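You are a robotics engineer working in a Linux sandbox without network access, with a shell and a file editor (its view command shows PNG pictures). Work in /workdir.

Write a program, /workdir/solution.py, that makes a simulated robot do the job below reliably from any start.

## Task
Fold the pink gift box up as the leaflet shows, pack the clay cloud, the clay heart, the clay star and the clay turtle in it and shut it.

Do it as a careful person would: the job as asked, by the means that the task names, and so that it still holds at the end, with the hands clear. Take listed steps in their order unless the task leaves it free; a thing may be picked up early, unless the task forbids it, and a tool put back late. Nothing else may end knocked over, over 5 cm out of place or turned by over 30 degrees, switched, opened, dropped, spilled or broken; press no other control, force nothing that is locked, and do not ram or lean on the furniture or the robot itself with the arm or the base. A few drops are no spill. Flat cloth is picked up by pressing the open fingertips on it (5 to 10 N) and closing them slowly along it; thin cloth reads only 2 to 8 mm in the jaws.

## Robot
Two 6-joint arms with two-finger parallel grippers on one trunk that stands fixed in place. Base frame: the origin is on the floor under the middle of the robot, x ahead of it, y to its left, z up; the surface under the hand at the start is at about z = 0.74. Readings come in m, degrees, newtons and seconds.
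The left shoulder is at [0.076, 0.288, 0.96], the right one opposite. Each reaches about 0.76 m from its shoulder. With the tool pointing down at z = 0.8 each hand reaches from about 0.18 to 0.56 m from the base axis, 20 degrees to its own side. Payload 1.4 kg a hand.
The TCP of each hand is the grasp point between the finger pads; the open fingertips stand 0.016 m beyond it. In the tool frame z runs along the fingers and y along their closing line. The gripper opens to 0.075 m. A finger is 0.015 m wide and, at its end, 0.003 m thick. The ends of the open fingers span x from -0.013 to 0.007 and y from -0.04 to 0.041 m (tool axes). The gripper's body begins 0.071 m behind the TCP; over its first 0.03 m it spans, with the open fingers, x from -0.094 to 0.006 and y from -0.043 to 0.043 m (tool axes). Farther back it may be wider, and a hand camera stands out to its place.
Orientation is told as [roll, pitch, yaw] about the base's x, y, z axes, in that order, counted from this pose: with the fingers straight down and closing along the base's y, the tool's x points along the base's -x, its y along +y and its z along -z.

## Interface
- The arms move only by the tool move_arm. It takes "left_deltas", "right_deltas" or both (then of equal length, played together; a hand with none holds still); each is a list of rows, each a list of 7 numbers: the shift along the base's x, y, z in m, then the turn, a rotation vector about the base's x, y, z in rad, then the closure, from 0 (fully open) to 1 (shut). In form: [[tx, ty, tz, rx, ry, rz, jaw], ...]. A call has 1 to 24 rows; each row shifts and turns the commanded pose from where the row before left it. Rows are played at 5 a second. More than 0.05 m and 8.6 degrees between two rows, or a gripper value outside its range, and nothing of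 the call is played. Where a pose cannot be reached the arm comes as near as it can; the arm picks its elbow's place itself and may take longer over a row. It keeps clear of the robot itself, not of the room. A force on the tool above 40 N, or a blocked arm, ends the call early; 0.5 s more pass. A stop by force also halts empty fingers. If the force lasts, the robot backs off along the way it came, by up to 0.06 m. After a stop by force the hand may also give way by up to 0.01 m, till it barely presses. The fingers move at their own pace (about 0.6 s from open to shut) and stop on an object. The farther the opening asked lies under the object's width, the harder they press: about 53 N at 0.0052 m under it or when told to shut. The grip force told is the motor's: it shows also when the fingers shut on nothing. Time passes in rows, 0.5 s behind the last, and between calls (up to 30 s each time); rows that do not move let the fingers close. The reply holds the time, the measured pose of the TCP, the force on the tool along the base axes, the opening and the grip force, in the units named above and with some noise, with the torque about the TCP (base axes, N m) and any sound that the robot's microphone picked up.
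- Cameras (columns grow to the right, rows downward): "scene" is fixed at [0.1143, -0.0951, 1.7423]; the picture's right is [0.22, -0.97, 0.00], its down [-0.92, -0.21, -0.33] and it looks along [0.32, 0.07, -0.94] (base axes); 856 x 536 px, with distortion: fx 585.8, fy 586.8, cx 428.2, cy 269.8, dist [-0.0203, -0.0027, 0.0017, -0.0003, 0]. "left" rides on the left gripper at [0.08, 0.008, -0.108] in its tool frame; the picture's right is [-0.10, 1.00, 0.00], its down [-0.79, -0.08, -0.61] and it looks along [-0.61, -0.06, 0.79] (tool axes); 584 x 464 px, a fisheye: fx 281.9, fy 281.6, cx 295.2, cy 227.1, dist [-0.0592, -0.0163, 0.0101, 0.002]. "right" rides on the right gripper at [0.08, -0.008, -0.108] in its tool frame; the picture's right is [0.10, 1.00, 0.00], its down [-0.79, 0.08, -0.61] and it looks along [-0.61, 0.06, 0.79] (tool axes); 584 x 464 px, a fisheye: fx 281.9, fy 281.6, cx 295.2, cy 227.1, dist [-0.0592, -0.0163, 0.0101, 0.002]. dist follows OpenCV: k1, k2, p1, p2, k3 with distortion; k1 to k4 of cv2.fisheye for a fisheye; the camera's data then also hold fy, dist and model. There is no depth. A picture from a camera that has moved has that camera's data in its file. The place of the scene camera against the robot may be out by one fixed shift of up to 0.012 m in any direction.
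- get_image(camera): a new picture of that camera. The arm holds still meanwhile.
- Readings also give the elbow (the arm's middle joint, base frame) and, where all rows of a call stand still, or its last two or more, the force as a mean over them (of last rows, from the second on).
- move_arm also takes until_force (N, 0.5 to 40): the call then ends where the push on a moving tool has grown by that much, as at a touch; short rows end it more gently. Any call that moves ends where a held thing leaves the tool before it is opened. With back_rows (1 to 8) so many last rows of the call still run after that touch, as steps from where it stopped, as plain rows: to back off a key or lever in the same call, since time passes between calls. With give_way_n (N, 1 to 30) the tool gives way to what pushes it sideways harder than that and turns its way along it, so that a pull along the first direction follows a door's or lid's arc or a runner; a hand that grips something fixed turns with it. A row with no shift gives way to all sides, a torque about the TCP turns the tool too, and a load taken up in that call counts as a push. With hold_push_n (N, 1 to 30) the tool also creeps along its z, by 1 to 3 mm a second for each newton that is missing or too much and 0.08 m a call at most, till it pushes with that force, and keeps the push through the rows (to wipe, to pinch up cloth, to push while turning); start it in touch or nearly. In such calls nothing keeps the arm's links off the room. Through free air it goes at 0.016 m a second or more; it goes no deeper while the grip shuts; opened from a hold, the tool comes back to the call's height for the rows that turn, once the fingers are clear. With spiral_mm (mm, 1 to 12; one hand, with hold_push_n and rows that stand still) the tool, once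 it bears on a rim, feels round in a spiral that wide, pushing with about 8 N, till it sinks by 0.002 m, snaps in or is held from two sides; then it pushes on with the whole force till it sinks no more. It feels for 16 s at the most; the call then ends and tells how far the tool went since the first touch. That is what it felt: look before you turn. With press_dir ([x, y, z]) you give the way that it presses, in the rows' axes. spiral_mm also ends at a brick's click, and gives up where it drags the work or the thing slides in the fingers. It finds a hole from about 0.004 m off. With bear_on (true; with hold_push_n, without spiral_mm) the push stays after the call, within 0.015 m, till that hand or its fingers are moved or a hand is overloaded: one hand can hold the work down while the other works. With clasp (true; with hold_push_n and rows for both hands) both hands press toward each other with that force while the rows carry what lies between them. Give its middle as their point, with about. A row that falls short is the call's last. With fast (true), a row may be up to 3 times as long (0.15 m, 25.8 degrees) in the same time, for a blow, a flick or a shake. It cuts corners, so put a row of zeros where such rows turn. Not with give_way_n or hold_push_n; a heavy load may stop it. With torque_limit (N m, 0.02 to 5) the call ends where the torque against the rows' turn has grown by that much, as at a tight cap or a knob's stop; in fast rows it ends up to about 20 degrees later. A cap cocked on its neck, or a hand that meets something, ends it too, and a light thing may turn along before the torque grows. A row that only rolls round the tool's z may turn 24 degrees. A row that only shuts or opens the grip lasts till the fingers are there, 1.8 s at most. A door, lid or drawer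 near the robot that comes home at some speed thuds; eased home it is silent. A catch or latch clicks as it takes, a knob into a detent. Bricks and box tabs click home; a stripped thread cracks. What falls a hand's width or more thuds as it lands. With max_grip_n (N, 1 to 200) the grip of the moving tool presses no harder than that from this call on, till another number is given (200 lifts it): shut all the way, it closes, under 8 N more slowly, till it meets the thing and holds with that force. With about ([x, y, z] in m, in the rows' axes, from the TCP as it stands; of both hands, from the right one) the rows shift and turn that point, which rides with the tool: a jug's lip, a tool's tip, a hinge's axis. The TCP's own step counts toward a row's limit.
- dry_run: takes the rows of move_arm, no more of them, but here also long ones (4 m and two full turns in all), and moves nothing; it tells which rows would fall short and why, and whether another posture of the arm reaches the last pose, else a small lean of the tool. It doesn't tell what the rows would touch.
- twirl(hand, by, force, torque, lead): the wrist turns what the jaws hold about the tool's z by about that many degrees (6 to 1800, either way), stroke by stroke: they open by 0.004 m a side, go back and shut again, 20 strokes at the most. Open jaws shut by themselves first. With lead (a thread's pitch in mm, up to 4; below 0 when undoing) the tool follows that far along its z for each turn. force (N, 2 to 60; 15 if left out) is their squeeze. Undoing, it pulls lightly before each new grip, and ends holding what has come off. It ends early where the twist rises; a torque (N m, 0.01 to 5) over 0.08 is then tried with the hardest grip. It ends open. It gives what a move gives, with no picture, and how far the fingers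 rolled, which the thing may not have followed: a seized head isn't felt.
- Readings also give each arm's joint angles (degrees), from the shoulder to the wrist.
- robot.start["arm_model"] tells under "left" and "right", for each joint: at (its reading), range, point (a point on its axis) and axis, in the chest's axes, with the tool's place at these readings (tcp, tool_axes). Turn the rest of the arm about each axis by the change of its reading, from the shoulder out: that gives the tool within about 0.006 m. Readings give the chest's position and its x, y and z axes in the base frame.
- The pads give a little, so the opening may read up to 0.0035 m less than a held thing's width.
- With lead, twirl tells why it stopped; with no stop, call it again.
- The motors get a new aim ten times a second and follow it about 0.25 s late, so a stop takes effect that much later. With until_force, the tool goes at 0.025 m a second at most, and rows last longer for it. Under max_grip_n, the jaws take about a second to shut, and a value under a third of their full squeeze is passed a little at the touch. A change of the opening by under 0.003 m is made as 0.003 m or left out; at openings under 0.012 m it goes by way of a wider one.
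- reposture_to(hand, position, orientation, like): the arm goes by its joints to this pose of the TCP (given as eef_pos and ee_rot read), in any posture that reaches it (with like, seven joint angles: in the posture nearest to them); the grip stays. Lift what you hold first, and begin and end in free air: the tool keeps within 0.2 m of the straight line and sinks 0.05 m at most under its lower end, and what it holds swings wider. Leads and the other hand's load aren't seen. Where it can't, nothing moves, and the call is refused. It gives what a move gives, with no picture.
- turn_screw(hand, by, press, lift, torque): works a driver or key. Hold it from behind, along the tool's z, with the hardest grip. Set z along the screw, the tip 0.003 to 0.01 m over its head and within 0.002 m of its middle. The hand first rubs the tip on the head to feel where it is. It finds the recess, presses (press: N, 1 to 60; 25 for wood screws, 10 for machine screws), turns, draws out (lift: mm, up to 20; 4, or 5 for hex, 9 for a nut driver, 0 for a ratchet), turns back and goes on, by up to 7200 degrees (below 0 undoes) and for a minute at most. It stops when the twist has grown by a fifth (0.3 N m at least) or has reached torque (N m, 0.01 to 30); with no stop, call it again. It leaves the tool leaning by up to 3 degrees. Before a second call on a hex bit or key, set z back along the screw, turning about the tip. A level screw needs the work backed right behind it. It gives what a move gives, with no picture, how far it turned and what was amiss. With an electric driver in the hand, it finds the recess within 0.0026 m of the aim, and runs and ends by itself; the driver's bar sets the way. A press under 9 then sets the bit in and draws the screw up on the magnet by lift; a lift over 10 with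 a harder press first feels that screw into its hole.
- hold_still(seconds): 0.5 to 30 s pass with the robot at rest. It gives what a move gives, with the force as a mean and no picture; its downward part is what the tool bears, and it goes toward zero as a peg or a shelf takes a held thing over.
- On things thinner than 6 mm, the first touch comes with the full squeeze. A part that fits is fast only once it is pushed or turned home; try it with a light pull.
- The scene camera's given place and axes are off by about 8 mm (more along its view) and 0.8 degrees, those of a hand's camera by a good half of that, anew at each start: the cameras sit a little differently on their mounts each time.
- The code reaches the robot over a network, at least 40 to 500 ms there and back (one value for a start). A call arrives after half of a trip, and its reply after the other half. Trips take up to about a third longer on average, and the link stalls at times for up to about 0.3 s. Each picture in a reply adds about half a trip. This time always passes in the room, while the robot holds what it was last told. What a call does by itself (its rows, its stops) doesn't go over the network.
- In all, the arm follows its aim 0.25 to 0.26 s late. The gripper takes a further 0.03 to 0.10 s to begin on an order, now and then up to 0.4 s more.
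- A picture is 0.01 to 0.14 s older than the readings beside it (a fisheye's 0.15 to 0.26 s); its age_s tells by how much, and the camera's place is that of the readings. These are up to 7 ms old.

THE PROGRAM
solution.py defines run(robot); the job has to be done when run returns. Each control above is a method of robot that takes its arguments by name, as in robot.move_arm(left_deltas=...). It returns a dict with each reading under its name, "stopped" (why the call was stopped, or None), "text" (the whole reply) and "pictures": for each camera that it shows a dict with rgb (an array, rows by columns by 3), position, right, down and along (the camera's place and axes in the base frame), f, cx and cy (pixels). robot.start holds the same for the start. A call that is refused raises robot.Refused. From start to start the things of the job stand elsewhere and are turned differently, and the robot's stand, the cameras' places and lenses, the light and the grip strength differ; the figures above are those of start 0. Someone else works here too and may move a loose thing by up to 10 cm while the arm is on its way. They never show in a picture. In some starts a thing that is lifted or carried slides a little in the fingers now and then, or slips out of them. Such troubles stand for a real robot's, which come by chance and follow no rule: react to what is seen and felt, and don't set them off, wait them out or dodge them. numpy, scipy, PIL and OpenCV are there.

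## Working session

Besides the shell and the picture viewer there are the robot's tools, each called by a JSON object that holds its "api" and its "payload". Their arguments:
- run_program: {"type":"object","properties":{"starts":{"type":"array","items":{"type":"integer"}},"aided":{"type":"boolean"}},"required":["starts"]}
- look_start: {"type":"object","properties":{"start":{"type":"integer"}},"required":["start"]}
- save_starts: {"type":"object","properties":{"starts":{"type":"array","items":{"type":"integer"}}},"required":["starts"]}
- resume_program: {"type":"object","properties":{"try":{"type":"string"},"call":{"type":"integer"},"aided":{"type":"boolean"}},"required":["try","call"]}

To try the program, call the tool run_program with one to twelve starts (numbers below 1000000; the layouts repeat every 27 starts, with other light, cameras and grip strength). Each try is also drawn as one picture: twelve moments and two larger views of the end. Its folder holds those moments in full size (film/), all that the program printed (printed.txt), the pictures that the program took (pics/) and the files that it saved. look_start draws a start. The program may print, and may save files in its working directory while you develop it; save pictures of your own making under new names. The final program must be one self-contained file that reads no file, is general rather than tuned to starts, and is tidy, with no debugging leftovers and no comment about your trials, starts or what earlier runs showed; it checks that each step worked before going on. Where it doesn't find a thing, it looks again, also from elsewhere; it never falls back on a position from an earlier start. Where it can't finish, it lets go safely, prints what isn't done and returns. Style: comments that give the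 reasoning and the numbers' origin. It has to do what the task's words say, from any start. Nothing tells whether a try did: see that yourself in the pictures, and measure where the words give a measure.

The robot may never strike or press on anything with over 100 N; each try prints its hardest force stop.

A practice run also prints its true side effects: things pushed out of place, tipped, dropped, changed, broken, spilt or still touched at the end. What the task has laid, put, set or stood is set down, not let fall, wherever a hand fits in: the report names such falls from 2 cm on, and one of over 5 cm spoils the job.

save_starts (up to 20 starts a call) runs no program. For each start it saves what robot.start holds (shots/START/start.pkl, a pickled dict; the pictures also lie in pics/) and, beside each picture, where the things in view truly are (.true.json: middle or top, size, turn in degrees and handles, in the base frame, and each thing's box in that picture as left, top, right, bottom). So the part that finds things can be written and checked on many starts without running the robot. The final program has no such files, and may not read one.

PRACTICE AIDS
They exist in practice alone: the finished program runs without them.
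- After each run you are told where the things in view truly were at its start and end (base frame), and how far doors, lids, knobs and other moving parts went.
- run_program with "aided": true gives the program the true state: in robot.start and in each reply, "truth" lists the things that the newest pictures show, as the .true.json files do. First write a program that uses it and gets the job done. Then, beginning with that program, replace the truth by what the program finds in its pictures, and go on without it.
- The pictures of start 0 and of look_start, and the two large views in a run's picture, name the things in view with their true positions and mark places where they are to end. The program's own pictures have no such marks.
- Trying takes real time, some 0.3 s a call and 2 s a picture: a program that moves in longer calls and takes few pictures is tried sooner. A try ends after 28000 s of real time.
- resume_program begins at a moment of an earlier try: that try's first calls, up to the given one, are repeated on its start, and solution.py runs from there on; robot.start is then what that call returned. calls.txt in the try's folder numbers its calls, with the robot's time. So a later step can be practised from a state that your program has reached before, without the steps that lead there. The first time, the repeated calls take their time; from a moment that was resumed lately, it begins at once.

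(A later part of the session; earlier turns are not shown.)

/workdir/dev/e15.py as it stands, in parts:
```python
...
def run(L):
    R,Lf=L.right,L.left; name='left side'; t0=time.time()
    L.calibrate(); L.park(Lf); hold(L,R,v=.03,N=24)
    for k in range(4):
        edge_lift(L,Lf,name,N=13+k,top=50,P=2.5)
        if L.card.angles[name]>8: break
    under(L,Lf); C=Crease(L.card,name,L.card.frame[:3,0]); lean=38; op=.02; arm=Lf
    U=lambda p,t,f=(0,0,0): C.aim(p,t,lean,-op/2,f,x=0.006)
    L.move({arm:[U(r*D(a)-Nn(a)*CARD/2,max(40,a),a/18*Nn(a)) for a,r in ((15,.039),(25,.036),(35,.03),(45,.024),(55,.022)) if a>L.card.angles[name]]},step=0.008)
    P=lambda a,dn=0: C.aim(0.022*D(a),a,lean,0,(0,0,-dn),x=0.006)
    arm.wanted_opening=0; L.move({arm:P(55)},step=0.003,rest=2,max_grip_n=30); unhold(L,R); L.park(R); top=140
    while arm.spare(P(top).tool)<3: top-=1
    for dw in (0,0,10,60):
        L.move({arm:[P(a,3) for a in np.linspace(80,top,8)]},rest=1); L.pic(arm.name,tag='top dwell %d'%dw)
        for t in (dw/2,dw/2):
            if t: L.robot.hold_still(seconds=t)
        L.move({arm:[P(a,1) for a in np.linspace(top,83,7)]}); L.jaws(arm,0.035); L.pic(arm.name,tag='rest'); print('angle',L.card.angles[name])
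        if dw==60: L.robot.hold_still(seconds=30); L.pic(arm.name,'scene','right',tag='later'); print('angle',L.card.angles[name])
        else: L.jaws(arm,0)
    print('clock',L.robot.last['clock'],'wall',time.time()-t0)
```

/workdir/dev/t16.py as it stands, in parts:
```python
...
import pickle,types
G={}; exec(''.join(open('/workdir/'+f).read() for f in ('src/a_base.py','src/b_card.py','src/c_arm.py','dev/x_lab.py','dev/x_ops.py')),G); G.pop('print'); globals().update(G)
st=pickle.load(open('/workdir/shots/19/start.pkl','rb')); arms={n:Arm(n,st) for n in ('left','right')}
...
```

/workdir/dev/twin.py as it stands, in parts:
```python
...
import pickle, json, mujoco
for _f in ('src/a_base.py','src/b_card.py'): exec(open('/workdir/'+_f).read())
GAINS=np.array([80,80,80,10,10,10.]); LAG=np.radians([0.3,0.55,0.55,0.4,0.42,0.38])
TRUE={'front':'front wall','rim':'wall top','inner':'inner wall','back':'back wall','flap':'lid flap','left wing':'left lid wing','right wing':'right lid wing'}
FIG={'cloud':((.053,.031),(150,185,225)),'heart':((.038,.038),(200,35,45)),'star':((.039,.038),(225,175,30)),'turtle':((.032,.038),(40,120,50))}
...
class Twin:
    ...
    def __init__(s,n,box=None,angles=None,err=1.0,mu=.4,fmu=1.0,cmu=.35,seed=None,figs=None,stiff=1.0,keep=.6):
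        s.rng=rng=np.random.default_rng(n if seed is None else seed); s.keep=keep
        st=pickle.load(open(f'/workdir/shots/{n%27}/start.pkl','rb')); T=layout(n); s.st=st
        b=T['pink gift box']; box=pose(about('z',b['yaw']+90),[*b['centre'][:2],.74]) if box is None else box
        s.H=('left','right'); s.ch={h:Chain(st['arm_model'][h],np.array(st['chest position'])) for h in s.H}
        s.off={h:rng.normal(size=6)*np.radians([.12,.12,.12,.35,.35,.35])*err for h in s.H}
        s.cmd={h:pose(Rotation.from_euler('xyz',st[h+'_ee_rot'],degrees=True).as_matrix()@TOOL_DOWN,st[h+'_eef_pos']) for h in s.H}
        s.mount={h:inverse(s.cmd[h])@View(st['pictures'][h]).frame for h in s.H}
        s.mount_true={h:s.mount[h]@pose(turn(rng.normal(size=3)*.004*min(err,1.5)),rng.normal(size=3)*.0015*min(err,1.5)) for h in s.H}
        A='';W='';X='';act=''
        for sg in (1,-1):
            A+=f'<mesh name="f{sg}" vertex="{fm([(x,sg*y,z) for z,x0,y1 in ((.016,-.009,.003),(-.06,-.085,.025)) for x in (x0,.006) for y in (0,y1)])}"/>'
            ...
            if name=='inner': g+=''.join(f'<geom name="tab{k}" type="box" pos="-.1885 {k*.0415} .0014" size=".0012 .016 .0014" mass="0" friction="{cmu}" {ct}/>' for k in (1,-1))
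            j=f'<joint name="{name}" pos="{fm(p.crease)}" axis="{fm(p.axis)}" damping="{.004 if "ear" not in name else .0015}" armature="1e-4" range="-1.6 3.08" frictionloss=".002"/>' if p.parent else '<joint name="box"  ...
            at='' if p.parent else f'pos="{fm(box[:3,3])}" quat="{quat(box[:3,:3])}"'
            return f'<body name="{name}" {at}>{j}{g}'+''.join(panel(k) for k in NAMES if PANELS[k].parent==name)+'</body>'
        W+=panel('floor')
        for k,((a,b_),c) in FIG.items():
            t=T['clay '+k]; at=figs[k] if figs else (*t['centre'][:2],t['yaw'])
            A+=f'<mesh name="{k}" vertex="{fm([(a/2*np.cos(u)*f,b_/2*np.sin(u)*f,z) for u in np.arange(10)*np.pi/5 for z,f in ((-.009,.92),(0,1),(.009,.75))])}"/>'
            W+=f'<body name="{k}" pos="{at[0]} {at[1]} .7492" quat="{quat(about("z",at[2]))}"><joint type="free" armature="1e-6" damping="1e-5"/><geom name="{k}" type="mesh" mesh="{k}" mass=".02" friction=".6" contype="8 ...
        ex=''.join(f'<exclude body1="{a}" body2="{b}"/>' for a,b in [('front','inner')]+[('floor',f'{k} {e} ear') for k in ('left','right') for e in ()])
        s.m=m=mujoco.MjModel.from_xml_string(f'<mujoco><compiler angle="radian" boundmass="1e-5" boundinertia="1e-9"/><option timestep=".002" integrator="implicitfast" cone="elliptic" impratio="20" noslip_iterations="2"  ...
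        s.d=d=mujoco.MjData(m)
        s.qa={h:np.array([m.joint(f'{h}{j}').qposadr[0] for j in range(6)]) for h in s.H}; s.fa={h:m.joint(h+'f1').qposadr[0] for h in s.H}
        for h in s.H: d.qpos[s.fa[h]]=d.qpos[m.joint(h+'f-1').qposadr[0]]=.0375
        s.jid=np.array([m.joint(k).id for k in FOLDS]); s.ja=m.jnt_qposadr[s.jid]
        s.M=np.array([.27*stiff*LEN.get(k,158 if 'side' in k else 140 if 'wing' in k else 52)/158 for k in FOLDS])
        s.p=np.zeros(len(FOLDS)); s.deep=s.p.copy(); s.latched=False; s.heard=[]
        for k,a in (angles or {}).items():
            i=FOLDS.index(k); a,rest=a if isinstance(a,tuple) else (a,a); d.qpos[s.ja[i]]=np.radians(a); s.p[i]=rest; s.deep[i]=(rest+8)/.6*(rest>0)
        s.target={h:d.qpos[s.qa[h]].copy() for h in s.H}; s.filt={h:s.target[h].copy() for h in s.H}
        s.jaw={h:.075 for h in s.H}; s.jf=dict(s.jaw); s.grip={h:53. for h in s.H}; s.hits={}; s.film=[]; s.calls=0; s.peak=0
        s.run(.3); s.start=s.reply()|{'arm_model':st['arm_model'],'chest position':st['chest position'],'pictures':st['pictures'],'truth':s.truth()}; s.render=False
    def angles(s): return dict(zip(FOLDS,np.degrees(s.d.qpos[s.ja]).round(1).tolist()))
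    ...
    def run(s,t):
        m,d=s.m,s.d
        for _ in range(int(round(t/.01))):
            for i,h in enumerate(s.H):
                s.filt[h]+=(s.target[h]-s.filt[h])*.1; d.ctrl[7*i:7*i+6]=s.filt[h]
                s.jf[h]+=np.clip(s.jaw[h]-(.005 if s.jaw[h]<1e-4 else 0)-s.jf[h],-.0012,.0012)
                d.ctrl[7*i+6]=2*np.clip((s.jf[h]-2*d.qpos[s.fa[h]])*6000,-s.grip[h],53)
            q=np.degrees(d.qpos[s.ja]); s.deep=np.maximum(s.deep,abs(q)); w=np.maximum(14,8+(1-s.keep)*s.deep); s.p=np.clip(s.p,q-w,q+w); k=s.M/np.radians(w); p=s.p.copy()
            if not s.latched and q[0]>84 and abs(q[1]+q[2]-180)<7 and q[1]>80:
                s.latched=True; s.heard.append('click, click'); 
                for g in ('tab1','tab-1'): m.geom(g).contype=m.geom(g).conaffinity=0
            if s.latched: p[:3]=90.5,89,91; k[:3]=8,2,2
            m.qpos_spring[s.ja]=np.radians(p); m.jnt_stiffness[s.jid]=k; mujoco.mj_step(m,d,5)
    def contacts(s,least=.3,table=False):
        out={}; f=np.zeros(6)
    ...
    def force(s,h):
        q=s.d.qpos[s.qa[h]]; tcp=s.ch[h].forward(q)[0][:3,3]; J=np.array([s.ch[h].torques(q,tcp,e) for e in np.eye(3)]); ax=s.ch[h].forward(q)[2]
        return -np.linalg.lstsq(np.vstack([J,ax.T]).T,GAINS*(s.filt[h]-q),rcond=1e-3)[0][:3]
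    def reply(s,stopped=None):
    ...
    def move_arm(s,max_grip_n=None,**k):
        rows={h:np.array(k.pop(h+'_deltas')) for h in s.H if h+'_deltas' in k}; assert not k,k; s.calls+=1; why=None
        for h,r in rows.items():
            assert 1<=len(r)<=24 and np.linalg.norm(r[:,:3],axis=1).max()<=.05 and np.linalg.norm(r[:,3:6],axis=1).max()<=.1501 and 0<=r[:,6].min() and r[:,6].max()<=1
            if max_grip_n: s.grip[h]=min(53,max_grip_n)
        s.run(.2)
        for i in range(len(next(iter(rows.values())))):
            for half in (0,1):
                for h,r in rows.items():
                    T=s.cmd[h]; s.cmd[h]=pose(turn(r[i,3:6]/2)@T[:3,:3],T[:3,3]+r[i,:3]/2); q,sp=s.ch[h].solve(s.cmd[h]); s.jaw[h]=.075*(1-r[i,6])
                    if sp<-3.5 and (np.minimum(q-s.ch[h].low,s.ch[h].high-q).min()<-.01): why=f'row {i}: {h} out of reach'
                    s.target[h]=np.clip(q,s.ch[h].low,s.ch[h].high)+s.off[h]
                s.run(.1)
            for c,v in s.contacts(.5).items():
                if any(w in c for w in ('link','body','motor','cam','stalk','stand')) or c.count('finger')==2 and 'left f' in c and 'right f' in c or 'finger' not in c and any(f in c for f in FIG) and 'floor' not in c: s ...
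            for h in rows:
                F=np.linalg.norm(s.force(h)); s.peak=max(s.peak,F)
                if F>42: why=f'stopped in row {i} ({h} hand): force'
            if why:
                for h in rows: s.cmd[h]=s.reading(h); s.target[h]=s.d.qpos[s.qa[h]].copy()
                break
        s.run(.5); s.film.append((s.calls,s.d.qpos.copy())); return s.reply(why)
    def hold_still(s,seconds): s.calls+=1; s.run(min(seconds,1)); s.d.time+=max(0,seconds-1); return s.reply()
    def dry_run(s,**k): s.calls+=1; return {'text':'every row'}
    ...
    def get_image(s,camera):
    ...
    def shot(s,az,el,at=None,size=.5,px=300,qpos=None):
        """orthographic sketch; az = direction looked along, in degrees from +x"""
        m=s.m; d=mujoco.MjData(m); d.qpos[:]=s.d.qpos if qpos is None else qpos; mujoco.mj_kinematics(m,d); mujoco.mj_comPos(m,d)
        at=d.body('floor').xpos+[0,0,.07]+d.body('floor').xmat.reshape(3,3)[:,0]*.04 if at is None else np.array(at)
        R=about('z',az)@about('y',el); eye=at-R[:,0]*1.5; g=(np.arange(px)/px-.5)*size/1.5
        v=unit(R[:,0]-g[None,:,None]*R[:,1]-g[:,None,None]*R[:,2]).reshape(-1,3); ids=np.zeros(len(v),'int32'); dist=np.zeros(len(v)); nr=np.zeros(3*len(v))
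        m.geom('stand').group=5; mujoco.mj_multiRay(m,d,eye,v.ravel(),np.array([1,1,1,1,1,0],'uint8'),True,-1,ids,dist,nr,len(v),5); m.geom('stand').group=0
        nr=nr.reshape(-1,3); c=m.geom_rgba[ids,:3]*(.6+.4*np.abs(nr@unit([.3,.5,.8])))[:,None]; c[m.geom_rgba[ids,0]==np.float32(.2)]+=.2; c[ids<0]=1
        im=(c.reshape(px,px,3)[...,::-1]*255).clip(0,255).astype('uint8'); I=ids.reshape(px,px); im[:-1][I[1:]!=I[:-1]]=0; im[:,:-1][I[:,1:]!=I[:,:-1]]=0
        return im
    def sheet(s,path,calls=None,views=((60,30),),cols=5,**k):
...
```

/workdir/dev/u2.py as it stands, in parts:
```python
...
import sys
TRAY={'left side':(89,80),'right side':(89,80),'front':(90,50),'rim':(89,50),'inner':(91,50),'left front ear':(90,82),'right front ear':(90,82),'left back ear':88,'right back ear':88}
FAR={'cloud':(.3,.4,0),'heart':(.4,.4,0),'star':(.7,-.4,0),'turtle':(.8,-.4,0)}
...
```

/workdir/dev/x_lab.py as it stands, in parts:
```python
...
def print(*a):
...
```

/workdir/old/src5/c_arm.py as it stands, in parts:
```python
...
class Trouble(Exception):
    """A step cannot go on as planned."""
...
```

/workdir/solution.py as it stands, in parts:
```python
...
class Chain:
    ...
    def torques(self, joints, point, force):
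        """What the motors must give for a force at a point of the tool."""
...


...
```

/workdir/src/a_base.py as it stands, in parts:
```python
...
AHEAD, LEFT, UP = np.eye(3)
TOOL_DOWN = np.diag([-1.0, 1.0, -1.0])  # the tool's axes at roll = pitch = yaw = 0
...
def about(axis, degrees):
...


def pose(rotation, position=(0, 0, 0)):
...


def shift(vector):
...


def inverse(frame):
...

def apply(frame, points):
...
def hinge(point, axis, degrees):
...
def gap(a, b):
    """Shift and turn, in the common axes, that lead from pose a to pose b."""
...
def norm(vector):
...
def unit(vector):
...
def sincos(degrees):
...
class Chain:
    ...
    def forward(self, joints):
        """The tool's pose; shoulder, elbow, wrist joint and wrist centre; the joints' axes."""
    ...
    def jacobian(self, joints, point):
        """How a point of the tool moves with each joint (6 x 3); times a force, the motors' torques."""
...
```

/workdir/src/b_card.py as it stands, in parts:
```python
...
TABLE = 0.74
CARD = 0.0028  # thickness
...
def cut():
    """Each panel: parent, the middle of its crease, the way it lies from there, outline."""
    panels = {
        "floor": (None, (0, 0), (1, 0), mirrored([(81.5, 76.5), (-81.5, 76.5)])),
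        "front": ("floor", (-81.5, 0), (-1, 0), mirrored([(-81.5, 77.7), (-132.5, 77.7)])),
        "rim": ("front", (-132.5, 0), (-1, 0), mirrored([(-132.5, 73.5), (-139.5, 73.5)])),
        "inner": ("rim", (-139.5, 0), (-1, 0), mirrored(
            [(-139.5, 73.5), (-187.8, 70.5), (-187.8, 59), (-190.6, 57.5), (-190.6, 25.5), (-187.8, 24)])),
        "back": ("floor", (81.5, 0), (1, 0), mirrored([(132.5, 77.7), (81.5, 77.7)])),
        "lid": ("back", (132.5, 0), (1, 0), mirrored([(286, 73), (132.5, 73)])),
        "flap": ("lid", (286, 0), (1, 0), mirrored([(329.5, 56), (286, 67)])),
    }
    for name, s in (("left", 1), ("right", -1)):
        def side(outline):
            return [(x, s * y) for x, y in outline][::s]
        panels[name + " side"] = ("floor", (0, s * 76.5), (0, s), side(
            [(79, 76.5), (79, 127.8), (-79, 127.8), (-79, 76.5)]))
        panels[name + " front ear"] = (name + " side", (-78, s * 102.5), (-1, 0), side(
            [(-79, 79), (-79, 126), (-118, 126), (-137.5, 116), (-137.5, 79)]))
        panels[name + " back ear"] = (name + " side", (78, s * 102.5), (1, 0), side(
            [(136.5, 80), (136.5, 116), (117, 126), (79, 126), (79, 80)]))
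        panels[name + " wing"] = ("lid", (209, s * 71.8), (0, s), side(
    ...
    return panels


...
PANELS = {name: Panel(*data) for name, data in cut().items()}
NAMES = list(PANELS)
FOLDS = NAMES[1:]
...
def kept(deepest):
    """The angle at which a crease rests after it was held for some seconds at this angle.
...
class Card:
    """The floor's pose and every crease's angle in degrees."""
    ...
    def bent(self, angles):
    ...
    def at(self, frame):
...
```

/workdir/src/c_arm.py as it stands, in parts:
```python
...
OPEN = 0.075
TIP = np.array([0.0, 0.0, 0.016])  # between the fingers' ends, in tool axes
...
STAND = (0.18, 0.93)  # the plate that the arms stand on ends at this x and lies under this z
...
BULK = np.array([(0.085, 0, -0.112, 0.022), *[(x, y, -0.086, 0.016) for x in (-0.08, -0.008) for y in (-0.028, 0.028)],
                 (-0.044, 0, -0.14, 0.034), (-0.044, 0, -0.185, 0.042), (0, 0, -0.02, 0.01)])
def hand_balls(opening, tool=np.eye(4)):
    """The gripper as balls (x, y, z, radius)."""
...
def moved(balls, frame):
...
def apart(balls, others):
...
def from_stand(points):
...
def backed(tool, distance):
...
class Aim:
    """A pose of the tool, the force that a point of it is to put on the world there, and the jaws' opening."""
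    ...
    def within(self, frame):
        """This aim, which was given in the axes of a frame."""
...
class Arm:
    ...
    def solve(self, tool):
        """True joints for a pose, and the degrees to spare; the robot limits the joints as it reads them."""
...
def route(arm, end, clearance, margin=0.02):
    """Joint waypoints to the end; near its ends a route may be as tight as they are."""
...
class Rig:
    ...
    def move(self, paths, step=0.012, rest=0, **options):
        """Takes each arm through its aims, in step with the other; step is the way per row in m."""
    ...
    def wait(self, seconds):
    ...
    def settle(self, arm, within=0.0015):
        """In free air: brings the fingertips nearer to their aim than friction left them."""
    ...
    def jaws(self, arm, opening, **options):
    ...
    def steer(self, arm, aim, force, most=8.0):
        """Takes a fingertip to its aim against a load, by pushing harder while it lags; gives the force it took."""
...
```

```bash
cd /workdir; cat > src/e_work.py <<'E'


# ---------------------------------------------------------------------------
# Choosing how and where to do a piece of work, and bringing the card there
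# ---------------------------------------------------------------------------
HOVER = 0.045  # a hand comes in from this far behind its grip
AROUND = 0.045  # opening of jaws that go round a panel


def place_at(x, y, heading):
    return pose(about(UP, heading), np.stack(np.broadcast_arrays(x, y, TABLE), -1))


def flat_place(frame):
    return np.array([*frame[:2, 3], np.degrees(np.arctan2(frame[1, 0], frame[0, 0]))])


# Both hands reach the box's floor anywhere in this range.
PLACES = np.array(list(itertools.product(np.arange(0.3, 0.55, 0.02), np.arange(-0.16, 0.13, 0.02), range(-180, 180, 10))))


def pinch(name, along, out, slant, flip):
    """A grip on a panel, in the axes of the flat blank, so far along its crease and out from it.

    The hand comes from the panel's free end, slanted toward the crease's y; flip tells on which side its camera is.
    """
    sin, cos = sincos(slant)
    x, z = flip * np.array([-sin, cos, 0]), -np.array([cos, sin, 0])
    return PANELS[name].axes @ pose(np.column_stack([x, np.cross(z, x), z]), [out, along, 0]) @ shift(-TIP)


def upright(tip, yaw, lean=0.0, toward=None):
    """Fingers down at a point; they lean to the camera's side, or toward a given heading."""
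    toward = yaw + 180 if toward is None else toward
    tilt = about(UP, toward) @ about(LEFT, lean) @ about(UP, yaw - toward)
    return pose(tilt @ TOOL_DOWN, tip) @ shift(-TIP)


class Way:
    """One way for one hand to take part in a piece of work: its poses, in the axes of the card's place."""

    def __init__(self, arm, tools, shapes, opening=0.003, touches=(), cost=0.0, **details):
        self.arm, self.shapes, self.touches, self.cost = arm, shapes, touches, cost
        self.tools = np.broadcast_to(tools, (len(shapes), 4, 4))
        self.openings = np.broadcast_to(opening, len(shapes))
        self.wall = None
        self.__dict__.update(details)


class Worker(Sight):
    """Margins are shares of what is ample: 1 is all that one could wish, 0 is touch or the end of reach."""

    def __init__(self, robot):
        super().__init__(robot)
        self.holder = None  # the Way of the hand that holds a wall
        self.chance = np.random.default_rng(0)
        self.fickle = 0.0  # how much chance there is in a choice; more after a failure

    def figure_balls(self, but=None):
        return np.array([(*figure.place, figure.radius) for name, figure in self.figures.items()
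                         if name != but]).reshape(-1, 4)

    def margin(self, arm, tools):
        """Of reach, and of room toward stand, leaflet and table."""
        margin = np.atleast_1d(arm.spare(tools) / 15)
        good = margin > 0
        places, radii = apply(np.reshape(tools, margin.shape + (4, 4))[good], BULK[:, :3]), BULK[:, 3]
        margin[good] = np.min([margin[good], (from_stand(places) - radii).min(-1) / 0.025,
                               (self.from_leaflet(places) - radii).min(-1) / 0.04,
                               (places[..., 2] - radii - TABLE)[:, :-1].min(-1) / 0.015], 0)
        return np.minimum(margin, 1)

    def card_margin(self, shapes, frames):
        """How clear the card, in these shapes, is of leaflet, figures and stand in each of these places."""
        rims = np.vstack([shape.rims() for shape in shapes])
        outline = rims[cv2.convexHull(rims[:, :2].astype("float32"), returnPoints=False)[:, 0]]
        outline = np.linspace(outline, np.roll(outline, 1, 0), 4, endpoint=False).reshape(-1, 3)
        points = apply(frames, outline)
        margin = np.minimum(self.from_leaflet(points).min(-1), points[..., 0].min(-1) - 0.1) / 0.02
        if rims[:, 2].max() > 0.12:
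            margin = np.minimum(margin, apply(frames, rims[rims[:, 2] > 0.12])[..., 0].min(-1) / 0.02 - STAND[0] / 0.02)
        for *place, radius in self.figure_balls():
            local = apply(inverse(frames), np.array(place))
            margin = np.minimum(margin, (cdist(local[:, :2], rims[:, :2]).min(1) - radius) / 0.02)
        return np.minimum(margin, 1)

    def own_margin(self, way):
        """Of the hand toward the card. Fingertips have to come near it, so they count as thinner."""
        margin = 1
        for tool, shape, opening in zip(way.tools, way.shapes, way.openings):
            hand = hand_balls(opening)
            hand[:, 3] -= np.interp(hand[:, 2], [-0.045, -0.015], [0, 0.009])
            margin = min(margin, shape.clearance(moved(hand, tool), way.touches) / 0.012)
        return margin

    def margins(self, way, frames, own=True):
        margin = np.full(len(frames), self.own_margin(way) if own else 1.0)
        for tool in np.unique(way.tools, axis=0):
            good = margin > 0
            if good.any():
                margin[good] = np.minimum(margin[good], self.margin(way.arm, frames[good] @ tool))
        return margin

    def joint_margin(self, ways, shapes, frame):
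        """Of whole arms toward each other, the card and the figures."""
        margin = 1
        for number, shape in enumerate(shapes):
            arms = [way.arm.balls(way.arm.solve(frame @ way.tools[number % len(way.tools)])[0],
                                  hand_balls(way.openings[number % len(way.tools)])) for way in ways]
            for balls in arms:
                stout = moved(balls[balls[:, 3] > 0.0095], inverse(frame))
                margin = min(margin, shape.clearance(stout) / 0.012, apart(balls, self.figure_balls()) / 0.01)
            if len(arms) == 2:
                margin = min(margin, (apart(*arms) - 0.01) / 0.04)
        return margin

    def robot_allows(self, ways, frame):
        """The robot keeps its arms farther apart than their shapes need; ask it."""
        count = len(ways[0].tools)
        rows = {}
        for way in ways:
            arm = way.arm
            tools = [arm.command] + [arm.chain.forward(arm.solve(frame @ way.tools[n % len(way.tools)])[0]
                                                       - arm.offsets)[0] for n in [0, *range(count)]]
            rows[arm.name + "_deltas"] = [[*map(float, gap(a, b)), 0.5] for a, b in zip(tools, tools[1:])]
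        try:
            text = self.robot.dry_run(**rows)["text"]
        except self.robot.Refused:
            return True
        return "other arm" not in text or "(row 1:" in text

    def choose(self, ways, helps=(), stay=False):
        """The best of these ways, the best help by the other hand, and the best place for the card."""
        here = flat_place(self.card.frame)
        places = here[None] if stay else np.vstack([here, PLACES])
        frames = place_at(*places.T)
        room = np.ones(1) if stay else self.card_margin([s for way in ways[:1] + ways[-1:] for s in way.shapes], frames)
        places, frames, room = places[room > 0], frames[room > 0], room[room > 0]
        # Sliding the card far costs time and is a risk; so is a new grip.
        away = norm(places[:, :2] - here[:2]) + 0.002 * np.abs((places[:, 2] - here[2] + 180) % 360 - 180)
        toll = away + 0.04 * (away > 0) + self.fickle * self.chance.random(len(places))

        def rated(candidates):
            found = [(way, np.minimum(room, self.margins(way, frames))) for way in candidates]
            return [(way, margin, way.cost + self.fickle * self.chance.random())
                    for way, margin in found if margin.max(initial=0) > 0]

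        options = []
        helpers = rated(helps) if helps else [(None, room, 0)]
        for (way, first, cost), (helper, second, more) in itertools.product(rated(ways), helpers):
            if helper is None or helper.arm is not way.arm:
                margin = np.minimum(first, second)
                best = np.argmax(np.where(margin > 0, margin - toll, -9))
                if margin[best] > 0:
                    options.append((margin[best], toll[best] + cost + more, way, helper, frames[best]))
        checked = []
        for margin, cost, way, helper, frame in sorted(options, key=lambda option: option[1] - option[0])[:2500]:
            if sum(score >= margin - cost for score, *_ in checked) >= 8:
                break
            margin = min(margin, self.joint_margin([way, helper] if helper else [way], way.shapes, frame))
            if margin > 0:
                checked.append((margin - cost, way, helper, frame))
        for _, way, helper, frame in sorted(checked, key=lambda option: -option[0])[:12]:
            if helper is None or self.robot_allows([way, helper], frame):
                return way, helper, frame
        raise Trouble("no way to reach it")

    def shape(self, **changes):
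        """The card as it is, in the axes of its place."""
        return Card(np.eye(4), self.card.angles)

    def wall_grips(self, walls, shapes=None, arms=None):
        """Ways to hold the card by a standing wall; the present one is the cheapest."""
        shapes = shapes or [self.shape()]
        grips = []
        for arm, wall, along, slant, flip in itertools.product(
                arms or self.arms, walls, (-0.025, 0.025), (-42, -28, -12, 12, 28, 42), (1, -1)):
            if flip * slant > -20:
                grips.append((arm, wall, pinch(wall, along, 0.026, slant, flip), 0.15))
        if self.holder and self.holder.wall in walls and self.holder.arm in (arms or self.arms):
            grips.append((self.holder.arm, self.holder.wall, self.holder.grip, 0))
        return [Way(arm, [shape.frames[wall] @ grip for shape in shapes], shapes, 0.009 if wall == "front" else 0.003,
                    [wall] + ["rim", "inner", "left front ear", "right front ear"] * (wall == "front"),
                    cost, wall=wall, grip=grip) for arm, wall, grip, cost in grips]

    def travel(self, arm, tool, opening=None, but=None):
        """Through free air, by the joints, to a pose in the base frame."""
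        end, spare = arm.solve(tool)
        if spare < 0:
            raise Trouble(f"the {arm.name} hand cannot reach that far")
        if opening is not None:
            arm.wanted_opening = opening
        hand, other, figures = hand_balls(arm.wanted_opening), self.other(arm).balls(), self.figure_balls(but)

        def clearance(joints):
            balls = arm.balls(joints, hand)
            places, radii = balls[:, :3], balls[:, 3]
            low = places[:, 2] - radii < 1.0  # the upper arm rises from the stand, and stays over the leaflet
            fixed = np.minimum(from_stand(places), self.from_leaflet(places) - 0.01) - radii
            return min((places[:, 2] - radii).min() - TABLE, fixed[low].min(initial=1), apart(balls, figures),
                       apart(balls, other) - 0.03, self.card.clearance(balls) if self.card else 1)

        path = [arm.goal + arm.offsets]
        for joints in route(arm, end, clearance)[1:]:
            count = 1 + int(np.abs((joints - path[-1]) / [0.08, 0.08, 0.09, 0.11, 0.11, 0.13]).max())
            path += list(np.linspace(path[-1], joints, count + 1)[1:])
        self.move({arm: [Aim(tool) for tool in arm.chain.forward(np.array(path[1:]))[0]]}, step=0.045, rest=1)

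    def park(self, *arms):
        """Out of the card's and the other hand's way."""
        for arm in arms:
            tool = upright([0.25, 0.36 * arm.side, 0.95], 30 * arm.side, 5)
            if norm(arm.aim.tool[:3, 3] - tool[:3, 3]) > 0.03:
                self.travel(arm, tool)

    def on_card(self, aim):
        return (aim if isinstance(aim, Aim) else Aim(aim)).within(self.card.frame)

    def hover(self, arm, tool, opening):
        """Goes to a pose in the card's axes and looks; follows the card if it proves to be elsewhere."""
        for _ in range(3):
            self.travel(arm, self.card.frame @ tool, opening)
            self.look(arm)
            if norm(gap(arm.tool, self.card.frame @ tool)[:3]) < 0.02:
                return
        raise Trouble("the card is not where it was seen")

    def clamp(self, arm, aim=None):
        """Shuts the jaws on card. Empty they read 0, on one ply 2.3 mm."""
        arm.wanted_opening = 0
        self.move({arm: aim or arm.aim}, step=0.004, rest=4, max_grip_n=50)
        self.check_grip(arm)

    @staticmethod
    def check_grip(arm):
        if not 0.001 < arm.opening < 0.013:
            raise Trouble(f"the {arm.name} hand has no hold of the card")

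    def open_and_leave(self, arm):
        self.move({arm: Aim(arm.aim.tool, opening=arm.wanted_opening)})
        self.jaws(arm, 0.03)
        tools = [backed(arm.aim.tool, distance) for distance in (0.015, 0.03, HOVER)]
        self.move({arm: [Aim(tool) for tool in tools if arm.spare(tool) > 0] or arm.aim}, step=0.015)

    def let_go(self):
        if self.holder:
            arm, self.holder = self.holder.arm, None
            self.open_and_leave(arm)
            self.believe(self.card)

    def take(self, way):
        if not (self.holder and self.holder.arm is way.arm and self.holder.grip is way.grip):
            self.let_go()
            self.park(self.other(way.arm))
            self.hover(way.arm, backed(self.shape().frames[way.wall] @ way.grip, HOVER), 0.036)
            self.move({way.arm: Aim(self.card.frames[way.wall] @ way.grip)})
            self.settle(way.arm, 0.003)
            self.clamp(way.arm)
            self.holder = way

    def sliding_path(self, way, frame):
        """Places that lead the card from where it is to a frame, with this grip on it; None if there are none."""
        shape, here, there = self.shape(), flat_place(self.card.frame), flat_place(frame)
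        there[2] = here[2] + (there[2] - here[2] + 180) % 360 - 180
        grip = shape.frames[way.wall] @ way.grip
        if way.grip is not getattr(self.holder, "grip", None) and min(
                self.margin(way.arm, self.card.frame @ np.array([grip, backed(grip, HOVER)])).min(),
                self.joint_margin([Way(way.arm, grip, [shape], 0.036)], [shape], self.card.frame)) < 0.15:
            return None
        for attempt in range(60):
            via = (here + there) / 2 + self.chance.normal(size=3) * [0.001, 0.001, 0.6] * attempt
            places = np.vstack([np.linspace(here, via, 8)[:-1], np.linspace(via, there, 8)])
            frames = place_at(*places.T)
            margin = np.minimum(self.card_margin([shape], frames), self.margin(way.arm, frames @ grip))
            inside = (places[:, :2] > np.minimum(PLACES.min(0), here)[:2] - 0.03).all()
            if inside and margin.min() >= min(margin[0] - 0.1, margin[-1] - 0.1, 0.3) and margin[-1] > 0:
                return frames
        return None

    def bring(self, frame, grip=None):
        """Slides the card to a frame, by a wall; it ends with this grip on it, if one is given."""
        if norm(gap(self.card.frame, frame) * [1, 1, 1, 0.1, 0.1, 0.1]) > 0.008:
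            walls = ["front"] * (self.card.angles["inner"] > 80) + [
                name for name in ("left side", "right side") if self.card.angles[name] > 45]
            others = sorted(self.wall_grips(walls), key=lambda way: way.cost - min(
                self.margins(way, np.array([self.card.frame, frame])).min(), 0.8))
            for way in [grip] * bool(grip) + others[:20]:
                frames = self.sliding_path(way, frame)
                if frames is not None:
                    break
            else:
                raise Trouble("no way to slide the card there")
            self.take(way)
            self.park(self.other(way.arm))
            # The card may have proved to lie a little otherwise than the path was planned from.
            held = inverse(self.card.frame) @ way.arm.aim.tool
            self.move({way.arm: [Aim(place @ held) for place in frames[2::2]]}, step=0.016, rest=1)
            self.believe(self.card.at(frame), 0.008)
            self.check_grip(way.arm)
        if grip:
            self.take(grip)

    def presses(self, spots, shapes):
        """Ways to hold the floor down with shut fingertips."""
        flat = [name for name in NAMES if all(abs(shape.frames[name][2, 2]) > 0.99 for shape in shapes)]
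        leans = [(0, 0)] + list(itertools.product((18, 34), range(0, 360, 45)))
        return [Way(arm, upright([*spot, 0.005], yaw, lean, toward), shapes, 0, flat, lean / 300)
                for arm, spot, yaw, (lean, toward) in itertools.product(self.arms, spots, range(0, 360, 45), leans)]

    def press(self, way, newtons):
        self.hover(way.arm, backed(way.tools[0], 0.025), 0)
        self.move({way.arm: [self.on_card(way.tools[0]), self.on_card(Aim(way.tools[0], -newtons * UP))]}, step=0.007)

    def lift_off(self, arm):
        self.move({arm: [Aim(arm.aim.tool), Aim(backed(arm.aim.tool, 0.025))]})
E
cat > src/f_steps.py <<'E'


# ---------------------------------------------------------------------------
# The leaflet's steps
# ---------------------------------------------------------------------------
DWELL = 7  # s; a crease takes about this long to keep what it can of a fold
SIDES = ("left side", "right side")


def ray(degrees):
    """In crease axes: the way that a panel points at this angle."""
    sin, cos = sincos(degrees)
    return np.array([cos, 0, sin])


class Stance:
    """Poses of a hand whose jaws open across a crease of the floor, in the card's axes."""

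    def __init__(self, name, facing, lean, along=0.0):
        self.name, self.axes = name, PANELS[name].axes
        self.facing, self.lean, self.along = facing, lean, along

    def aim(self, place, rise, finger=0.0, force=(0, 0, 0), opening=None):
        """Puts a fingertip at a place in the crease's axes; the hand rises from it at this angle.

        finger: -1 for the outer finger, 1 for the inner one, 0 for the middle between them.
        """
        sin, cos = sincos(self.lean)
        z = self.facing * LEFT * sin - ray(rise) * cos
        x = -self.facing * LEFT * cos - ray(rise) * sin
        y = np.cross(z, x)
        # A leaning finger touches with its corner on the camera's side.
        point = TIP + [0.006 * (self.lean > 0), finger * (opening or 0) / 2 * (y @ ray(rise + 90)), 0]
        tool = pose(np.column_stack([x, y, z]), place + self.along * LEFT) @ shift(-point)
        return Aim(tool, force, point, opening).within(self.axes)

    def at_edge(self, reach, angle, force=(0, 0, 0), above=0.0):
        """The outer finger against the panel's end."""
        place = reach * ray(angle) - CARD / 2 * ray(angle + 90) + above * UP
        return self.aim(place, 80 + 0.3 * angle * (self.name != "front"), -1, force, 0.05)

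    def under(self, out, angle):
        """The outer finger under the panel; 40 degrees is as flat as the hand can lie."""
        return self.aim(out * ray(angle) - CARD / 2 * ray(angle + 90) + 0.002 * UP * (angle == 0),
                        max(40, angle), -1, angle / 15 * ray(angle + 90), 0.02)


def curl(stance, turned):
    """The inner finger rolls rim and inner wall over by this angle, while the outer one closes in on the front."""
    front = np.interp(turned, [90, 165], [82, 88])
    place = (0.051 * ray(front) + 0.007 * ray(front + min(turned, 90)) + 0.027 * ray(front + turned)
             - CARD / 2 * ray(front + turned + 90) + 0.003 * max(0, 1 - turned / 90) * AHEAD)
    rise = np.interp(turned, [30, 90, 130, 180], [78, 68, 72, 90])
    wall = CARD / 2 + place[2] * sincos(front)[1]
    opening = (wall - place[0]) / sincos(rise)[0] + np.interp(turned, [60, 105], [0.02, 0])
    return stance.aim(place, rise, 1, opening=min(0.05, opening))


def lid_at(shape, swing):
    """As the lid is pushed, the back wall goes first, till it meets the sides."""
    return shape.bent({"back": min(swing, 88), "lid": max(0, swing - 88)})


class Folder(Worker):
    def lift_edge(self, arm, helper, stance, reach, top, squeeze, lift):
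        """Bends a flat panel up by friction on its cut edge, which holds half of the squeeze."""
        def edge(*arguments, **more):
            return self.on_card(stance.at_edge(*arguments, **more))

        self.hover(arm, stance.at_edge(reach + 0.009, 0, above=0.015).tool, 0.05)
        self.move({arm: [edge(reach + 0.009, 0, above=0.003), edge(reach + 0.009, 0, (0, 0, -5))]}, step=0.005)
        hold = helper.aim
        against = self.card.frame[:3, :3] @ PANELS[stance.name].outward * 0.3 * squeeze
        self.move({arm: [edge(reach, 0, (-6, 0, -4)), edge(reach, 0, (-squeeze, 0, -2.5))],
                   helper: hold.pushing(hold.force + against)}, step=0.005)
        start, angle = apply(arm.tool, arm.point), 0
        for _ in range(9):
            aimed = min(top, max(angle, 0) + 20)
            self.move({arm: edge(reach, aimed, lift * ray(aimed + 90) - squeeze * ray(aimed))}, step=0.003)
            inward, _, risen = (apply(arm.tool, arm.point) - start) @ (self.card.frame @ stance.axes)[:3, :3]
            before, angle = angle, np.degrees(np.arctan2(risen, reach + inward))
            slipped = np.hypot(risen, reach + inward) < 0.62 * reach
            if slipped or angle > top - 8:
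                break
            lift += 0.8 * (angle < before + 6)
        clear = stance.at_edge(reach + 0.009, 0, above=reach * sincos(min(angle, 90))[0] + 0.01 * slipped)
        self.move({arm: [arm.aim.pushing((0, 0, 0)), self.on_card(clear)], helper: hold})
        self.believe(self.card.bent({stance.name: kept(before if slipped else angle)}))
        return not slipped and angle > top - 14

    def hold_and_lift(self, way, helper, reach, top, squeeze, lift):
        """Tries the edge a few times, squeezing a little harder each time."""
        for attempt in range(3):
            if self.lift_edge(way.arm, helper.arm, way.stance, reach, top, squeeze * (1 + attempt / 8), lift):
                return
            self.look(way.arm)
            if self.card.angles[way.stance.name] > 12:
                return
        raise Trouble(f"the {way.stance.name} slips off the finger")

    def first_side(self):
        """Nothing stands up yet to be gripped: one hand holds the floor down, the other lifts a side by its edge."""
        shape, ways = self.shape(), []
        for arm, name, facing, lean in itertools.product(self.arms, SIDES, (1, -1), (38, 28, 18)):
            first, second = Stance(name, facing, 0 if lean > 30 else 15), Stance(name, facing, lean)
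            aims = [first.at_edge(0.06, 0), first.at_edge(0.0515, 45), second.under(0.066, 0), second.under(0.022, 55)]
            ways.append(Way(arm, [aim.tool for aim in aims], [shape] * 4, [0.05, 0.05, 0.02, 0.02], NAMES,
                            (38 - lean) / 100, stance=first, second=second))
        way, helper, _ = self.choose(ways, self.presses([(0, -0.03), (0, 0.03)], [shape]), stay=True)
        arm, stance, name = way.arm, way.second, way.stance.name
        self.park(arm)
        self.press(helper, 24)
        if self.card.angles[name] < 14:
            # The crease yields at 0.25 N m, which is 5 N at the edge.
            self.hold_and_lift(way, helper, 0.0515, 45, 14, 4.5)
        self.travel(arm, self.card.frame @ shift(0.01 * UP) @ stance.under(0.066, 0).tool, 0.02)
        self.settle(arm)
        self.move({arm: [self.on_card(stance.under(out, 0)) for out in (0.06, 0.044)]}, step=0.006)
        self.move({arm: [self.on_card(stance.under(out, angle)) for angle, out in (
            (15, 0.039), (25, 0.036), (35, 0.03), (45, 0.024), (55, 0.022)) if angle > self.card.angles[name]]
                   or arm.aim}, step=0.008)
        self.believe(self.card.bent({name: kept(55)}))
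        self.clamp(arm, self.on_card(stance.aim(0.022 * ray(55), 55)))
        self.lift_off(helper.arm)
        self.fold_side(arm, name, 55)

    def fold_side(self, arm, name, now):
        """Folds a pinched side far over, so that it rests upright; the table bears the floor."""
        self.believe(self.card.bent({name: now}))
        grip = inverse(self.card.frames[name]) @ arm.aim.tool
        self.holder = Way(arm, np.eye(4), [self.shape()], wall=name, grip=grip)
        self.park(self.other(arm))
        # The side lags some 5 degrees behind the hand. It must not rest beyond upright, or the inner wall hits it.
        top, rest = 145, kept(140)
        shapes = [self.shape().bent({name: angle}) for angle in (now, rest, 115, top)]
        _, _, frame = self.choose([Way(arm, [shape.frames[name] @ grip for shape in shapes], shapes, touches=NAMES)])
        self.bring(frame, self.holder)

        def aims(first, last, down):
            return [Aim(self.card.bent({name: angle}).frames[name] @ grip, -down * UP)
                    for angle in np.linspace(first, last, 9)[1:]]

        self.move({arm: aims(now, top, 3)})
        self.wait(DWELL)
        self.move({arm: aims(top, rest, 1) + aims(rest, rest, 0)[:1]}, step=0.016)
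        self.check_grip(arm)
        self.believe(self.card.bent({name: rest}), 0.008)

    def pinch_ways(self, name, grips, paths, costs=None):
        """Each grip on a panel with each path of shapes. The hand may come twisted as for the path's second shape."""
        ways = []
        for shapes, cost in zip(paths, costs or [0] * len(paths)):
            frames = np.array([shape.frames[name] for shape in shapes])
            for grip in grips:
                tools = frames @ grip
                if shapes[0].angles | {name: 0} == shapes[1].angles | {name: 0}:
                    tools[0] = shift(apply(tools[0], TIP) - apply(tools[1], TIP)) @ tools[1]
                tools = [backed(tools[0], HOVER), *tools, backed(tools[-1], HOVER)]
                openings = [AROUND] * 2 + [0.003] * (len(shapes) - 1) + [0.03]
                ways += [Way(arm, tools, [shapes[0], *shapes, shapes[-1]], openings, [name], cost, grip=grip)
                         for arm in self.arms]
        return ways

    def follow(self, way, name, shapes, **options):
        """Leads the pinched panel through these shapes; a holding hand keeps the floor on the table."""
        fine = [a.toward(b, share) for a, b in zip(shapes, shapes[1:]) for share in (0.25, 0.5, 0.75, 1)]
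        paths = {way.arm: [self.on_card(shape.frames[name] @ way.grip) for shape in fine]}
        if self.holder:
            paths[self.holder.arm] = [self.holding(shape) for shape in fine]
        self.move(paths, **options)
        self.check_grip(way.arm)

    def holding(self, shape):
        down = 3 * (shape.frame[2, 2] > 0.999)
        return self.on_card(Aim(shape.frames[self.holder.wall] @ self.holder.grip, -down * UP))

    def pinch_first(self, way, name, tilted=False):
        arm, flat = way.arm, self.card
        if tilted:
            # The panel lies on the table; the holding hand tilts the card till fingers fit under it.
            self.move({self.holder.arm: [self.holding(self.shape().toward(way.shapes[0], share))
                                         for share in (0.25, 0.5, 0.75, 1)]})
            self.card = way.shapes[0].at(flat.frame @ way.shapes[0].frame)
            try:
                self.travel(arm, flat.frame @ way.tools[0], OPEN)
            finally:
                self.card = flat
        else:
            self.move({self.holder.arm: self.holding(self.shape())})
            self.hover(arm, way.tools[0], AROUND)
        self.move({arm: self.on_card(way.tools[1])})
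        self.settle(arm, 0.003)
        twisted = way.shapes[1].angles | {name: 0} == way.shapes[2].angles | {name: 0} and not tilted
        self.clamp(arm, self.on_card(way.tools[1 + twisted]))
        return way.shapes[1 + twisted:-1]

    def crease(self, name, ways, walls, tilted=False):
        """Pinches a panel, leads it through its path, dwells at the last but one shape and lets it go at the last."""
        way, helper, frame = self.choose(ways, self.wall_grips(walls, ways[0].shapes if tilted else None))
        self.bring(frame, helper)
        shapes = self.pinch_first(way, name, tilted)
        self.follow(way, name, shapes[:-1], step=0.016)
        self.wait(DWELL)
        self.follow(way, name, shapes[-2:], step=0.022)
        self.open_and_leave(way.arm)
        self.believe(shapes[-1].at(self.card.frame), 0.005)
        self.look(way.arm)

    def second_side(self, name):
        """The hand on the first side tilts the blank, so that the other can pinch the second side in the air."""
        first = SIDES[name == SIDES[0]]
        shape, edge = self.shape(), PANELS[first]
        # The soft first crease lets the blank droop by some 7 degrees.
        tilted = Card(hinge(edge.crease * [1, 1, 0], edge.axis, -24), shape.angles | {first: shape.angles[first] - 7})
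        shapes = [tilted, tilted.toward(shape.bent({name: 55}), 0.5), shape.bent({name: 55})]
        grips = [pinch(name, 0, 0.026, slant, np.sign(slant)) for slant in (-38, -28, -18, 18, 28, 38)]
        ways = self.pinch_ways(name, grips, [shapes])
        way, helper, frame = self.choose(ways, self.wall_grips([first], ways[0].shapes))
        self.bring(frame, helper)
        self.pinch_first(way, name, tilted=True)
        self.follow(way, name, shapes)
        self.move({way.arm: way.arm.aim.pushing(-3 * UP)})
        self.let_go()
        self.fold_side(way.arm, name, 55)

    def side(self, name):
        if self.card.angles[name] > 35:
            grips = [way for way in self.wall_grips([name]) if abs(way.grip[2, 3]) < 1]
            way = max(grips, key=lambda way: self.margins(way, self.card.frame[None])[0])
            self.take(way)
            self.fold_side(way.arm, name, self.card.angles[name])
        else:
            self.second_side(name)

    def ear(self, name, top):
        shape, now = self.shape(), self.card.angles[name]
        outer = np.sign(PANELS[name].axis[1] * -PANELS[name].crease[1])  # which way the ear's top edge lies
        grips = [pinch(name, 0, 0.04, outer * slant, outer * flip)
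                 for slant, flip in ((90, 1), (102, 1), (114, 1), (78, 1), (66, 1), (62, -1), (50, -1))]
        twists = (0, 15, 28)
        paths = [[shape.bent({name: angle}) for angle in (now, now + twist, 90, top, kept(top))] for twist in twists]
        self.crease(name, self.pinch_ways(name, grips, paths, [twist / 200 for twist in twists]),
                    [side for side in SIDES if side != PANELS[name].parent])

    def front(self):
        """Steps 4 and 5: the front goes up, rim and inner wall roll over the ears, and the tabs click."""
        shape, ways = self.shape(), []
        up = shape.bent({"front": 85})
        over = shape.bent({"front": 88, "rim": 90, "inner": 90})
        for arm, facing, lean, along in itertools.product(self.arms, (1, -1), (0, 14, 26), (-0.02, 0, 0.02)):
            stance = Stance("front", facing, lean, along)
            aims = [stance.at_edge(0.115, 0), stance.at_edge(0.106, 70), stance.aim(np.array([0.102, 0, 0.04]), 80, 1, opening=0.05),
                    curl(stance, 30), curl(stance, 90), curl(stance, 180), stance.aim(0.07 * UP, 90, opening=0)]
            ways.append(Way(arm, [aim.tool for aim in aims], [shape, shape, shape, up, up, over, over],
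                            [aim.opening for aim in aims], NAMES, abs(along) + lean / 400, stance=stance))
        way, helper, frame = self.choose(ways, self.presses([(0.02, -0.025), (0.02, 0.025)], [shape]))
        arm, stance = way.arm, way.stance
        self.bring(frame)
        self.let_go()
        self.park(arm)
        self.press(helper, 20)
        if self.card.angles["front"] < 14:
            self.hold_and_lift(way, helper, 0.106, 70, 6.5, 2.2)
            self.believe(self.card.bent({"front": 22, "rim": 20}))
        self.hover(arm, way.tools[2], 0.05)
        force = np.zeros(3)
        pushes = [stance.aim(np.array([out, 0, height]), rise, 1, opening=0.05) for out, height, rise in (
            (0.06, 0.042, 80), (0.03, 0.045, 80), (0.015, 0.045, 80), (0.008, 0.045, 80), (0.006, 0.064, 78))]
        self.believe(self.card.bent({"front": kept(85)}))
        for aim in pushes + [curl(stance, turned) for turned in range(30, 181, 15)]:
            force = self.steer(arm, self.on_card(aim), force)
        # The tabs drag on the floor; pulling upward frees them while the jaws squeeze the wall together.
        arm.wanted_opening = 0
        self.move({arm: arm.aim.pushing(4 * UP)}, rest=5, max_grip_n=60)
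        if arm.opening > 0.018:
            raise Trouble("the inner wall is not rolled in")
        self.believe(over.at(self.card.frame))
        self.open_and_leave(arm)
        self.look(arm)
        self.heard = ""
        for _ in range(2):
            self.move({arm: self.on_card(stance.aim(np.array([-0.0035, 0, 0.066]), 90, opening=0))}, rest=2)
            self.settle(arm)
            self.move({arm: [self.on_card(stance.aim(np.array([-0.0035, 0, 0.053]), 90, 0, -push * UP))
                             for push in (0, 8, 14, 20)]}, step=0.005, rest=2)
            self.lift_off(arm)
            if "click" in self.heard:
                break
        else:
            raise Trouble("the tabs have not clicked")
        self.lift_off(helper.arm)
        self.believe(self.card.bent({name: 89 for name in FOLDS if name.endswith(("side", "front ear"))} | {"front": 90}))

    def back(self):
        """Step 6. The hand on the front wall tilts the tray, so that the other can pinch the lid's far end."""
        shape = self.shape()
        flat = shape.angles["back"] + shape.angles["lid"] < 15
        start = shape.at(hinge(np.array([-0.083, 0, 0]), -LEFT, 15)) if flat else shape
        shapes = [start, shape.bent({"back": 26}), shape.bent({"back": 60}), shape.bent({"back": 90}),
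                  shape.bent({"back": kept(88)})]
        grips = [pinch("flap", along, 0.012, slant, flip) for along in (-0.03, 0.03)
                 for slant in (-75, -55, -35, -15, 15, 35, 55, 75) for flip in (1, -1)]
        ways = self.pinch_ways("flap", grips, [shapes])
        for way in ways:
            way.touches = ["flap", "lid"]
        self.crease("flap", ways, ["front"], flat)

    def lid_flap(self, name, top):
        """Step 7. The pinch also leads the springy lid, so that the wrist can reach the whole way."""
        shape, now, back = self.shape(), self.card.angles[name], self.card.angles["back"]
        if name == "flap":
            grips = [pinch(name, along, 0.024, slant, flip) for along in (-0.03, 0, 0.03)
                     for slant in (-45, -30, -15, 0, 15, 30, 45) for flip in (1, -1)]
        else:
            end = PANELS[name].axis[0]  # along the crease, which way the lid's end lies
            grips = [pinch(name, -end * along, 0.026, -end * slant, flip)
                     for along, slant in ((0.04, 85), (0.04, 70), (0.04, 55), (0.03, 35), (0, 0)) for flip in (1, -1)]
        paths, costs = [], []
        for first, last in itertools.product((-25, 0, 18), repeat=2):
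            steps = [(now, 0), (now + 8, 0), (now + 20, first), (85, (first + last) / 2), (top, last), (kept(top), 0)]
            paths.append([shape.bent({name: angle, "back": back + more}) for angle, more in steps])
            costs.append((abs(first) + abs(last)) / 400)
        self.crease(name, self.pinch_ways(name, grips, paths, costs), ["front"])

    def shut(self):
        """Step 8. One hand pushes the lid; the other keeps the box from sliding, and then steers the flap inside."""
        shape = self.shape()
        first = max(self.card.angles["back"] + self.card.angles["lid"] - 15, 30)
        swings = [first, 70, 90, 125, 155, 178]
        shapes = [lid_at(shape, swing) for swing in swings]

        def pushing(stance, swing, force=0.0, off=0.0):
            # Near the lid's crease, a push raises the back wall before the lid, as the wings need to pass the ears.
            out = np.interp(swing, [50, 90, 130, 160], [0.085, 0.06, 0.07, 0.085])
            axes = inverse(stance.axes) @ lid_at(shape, swing).axes("lid")
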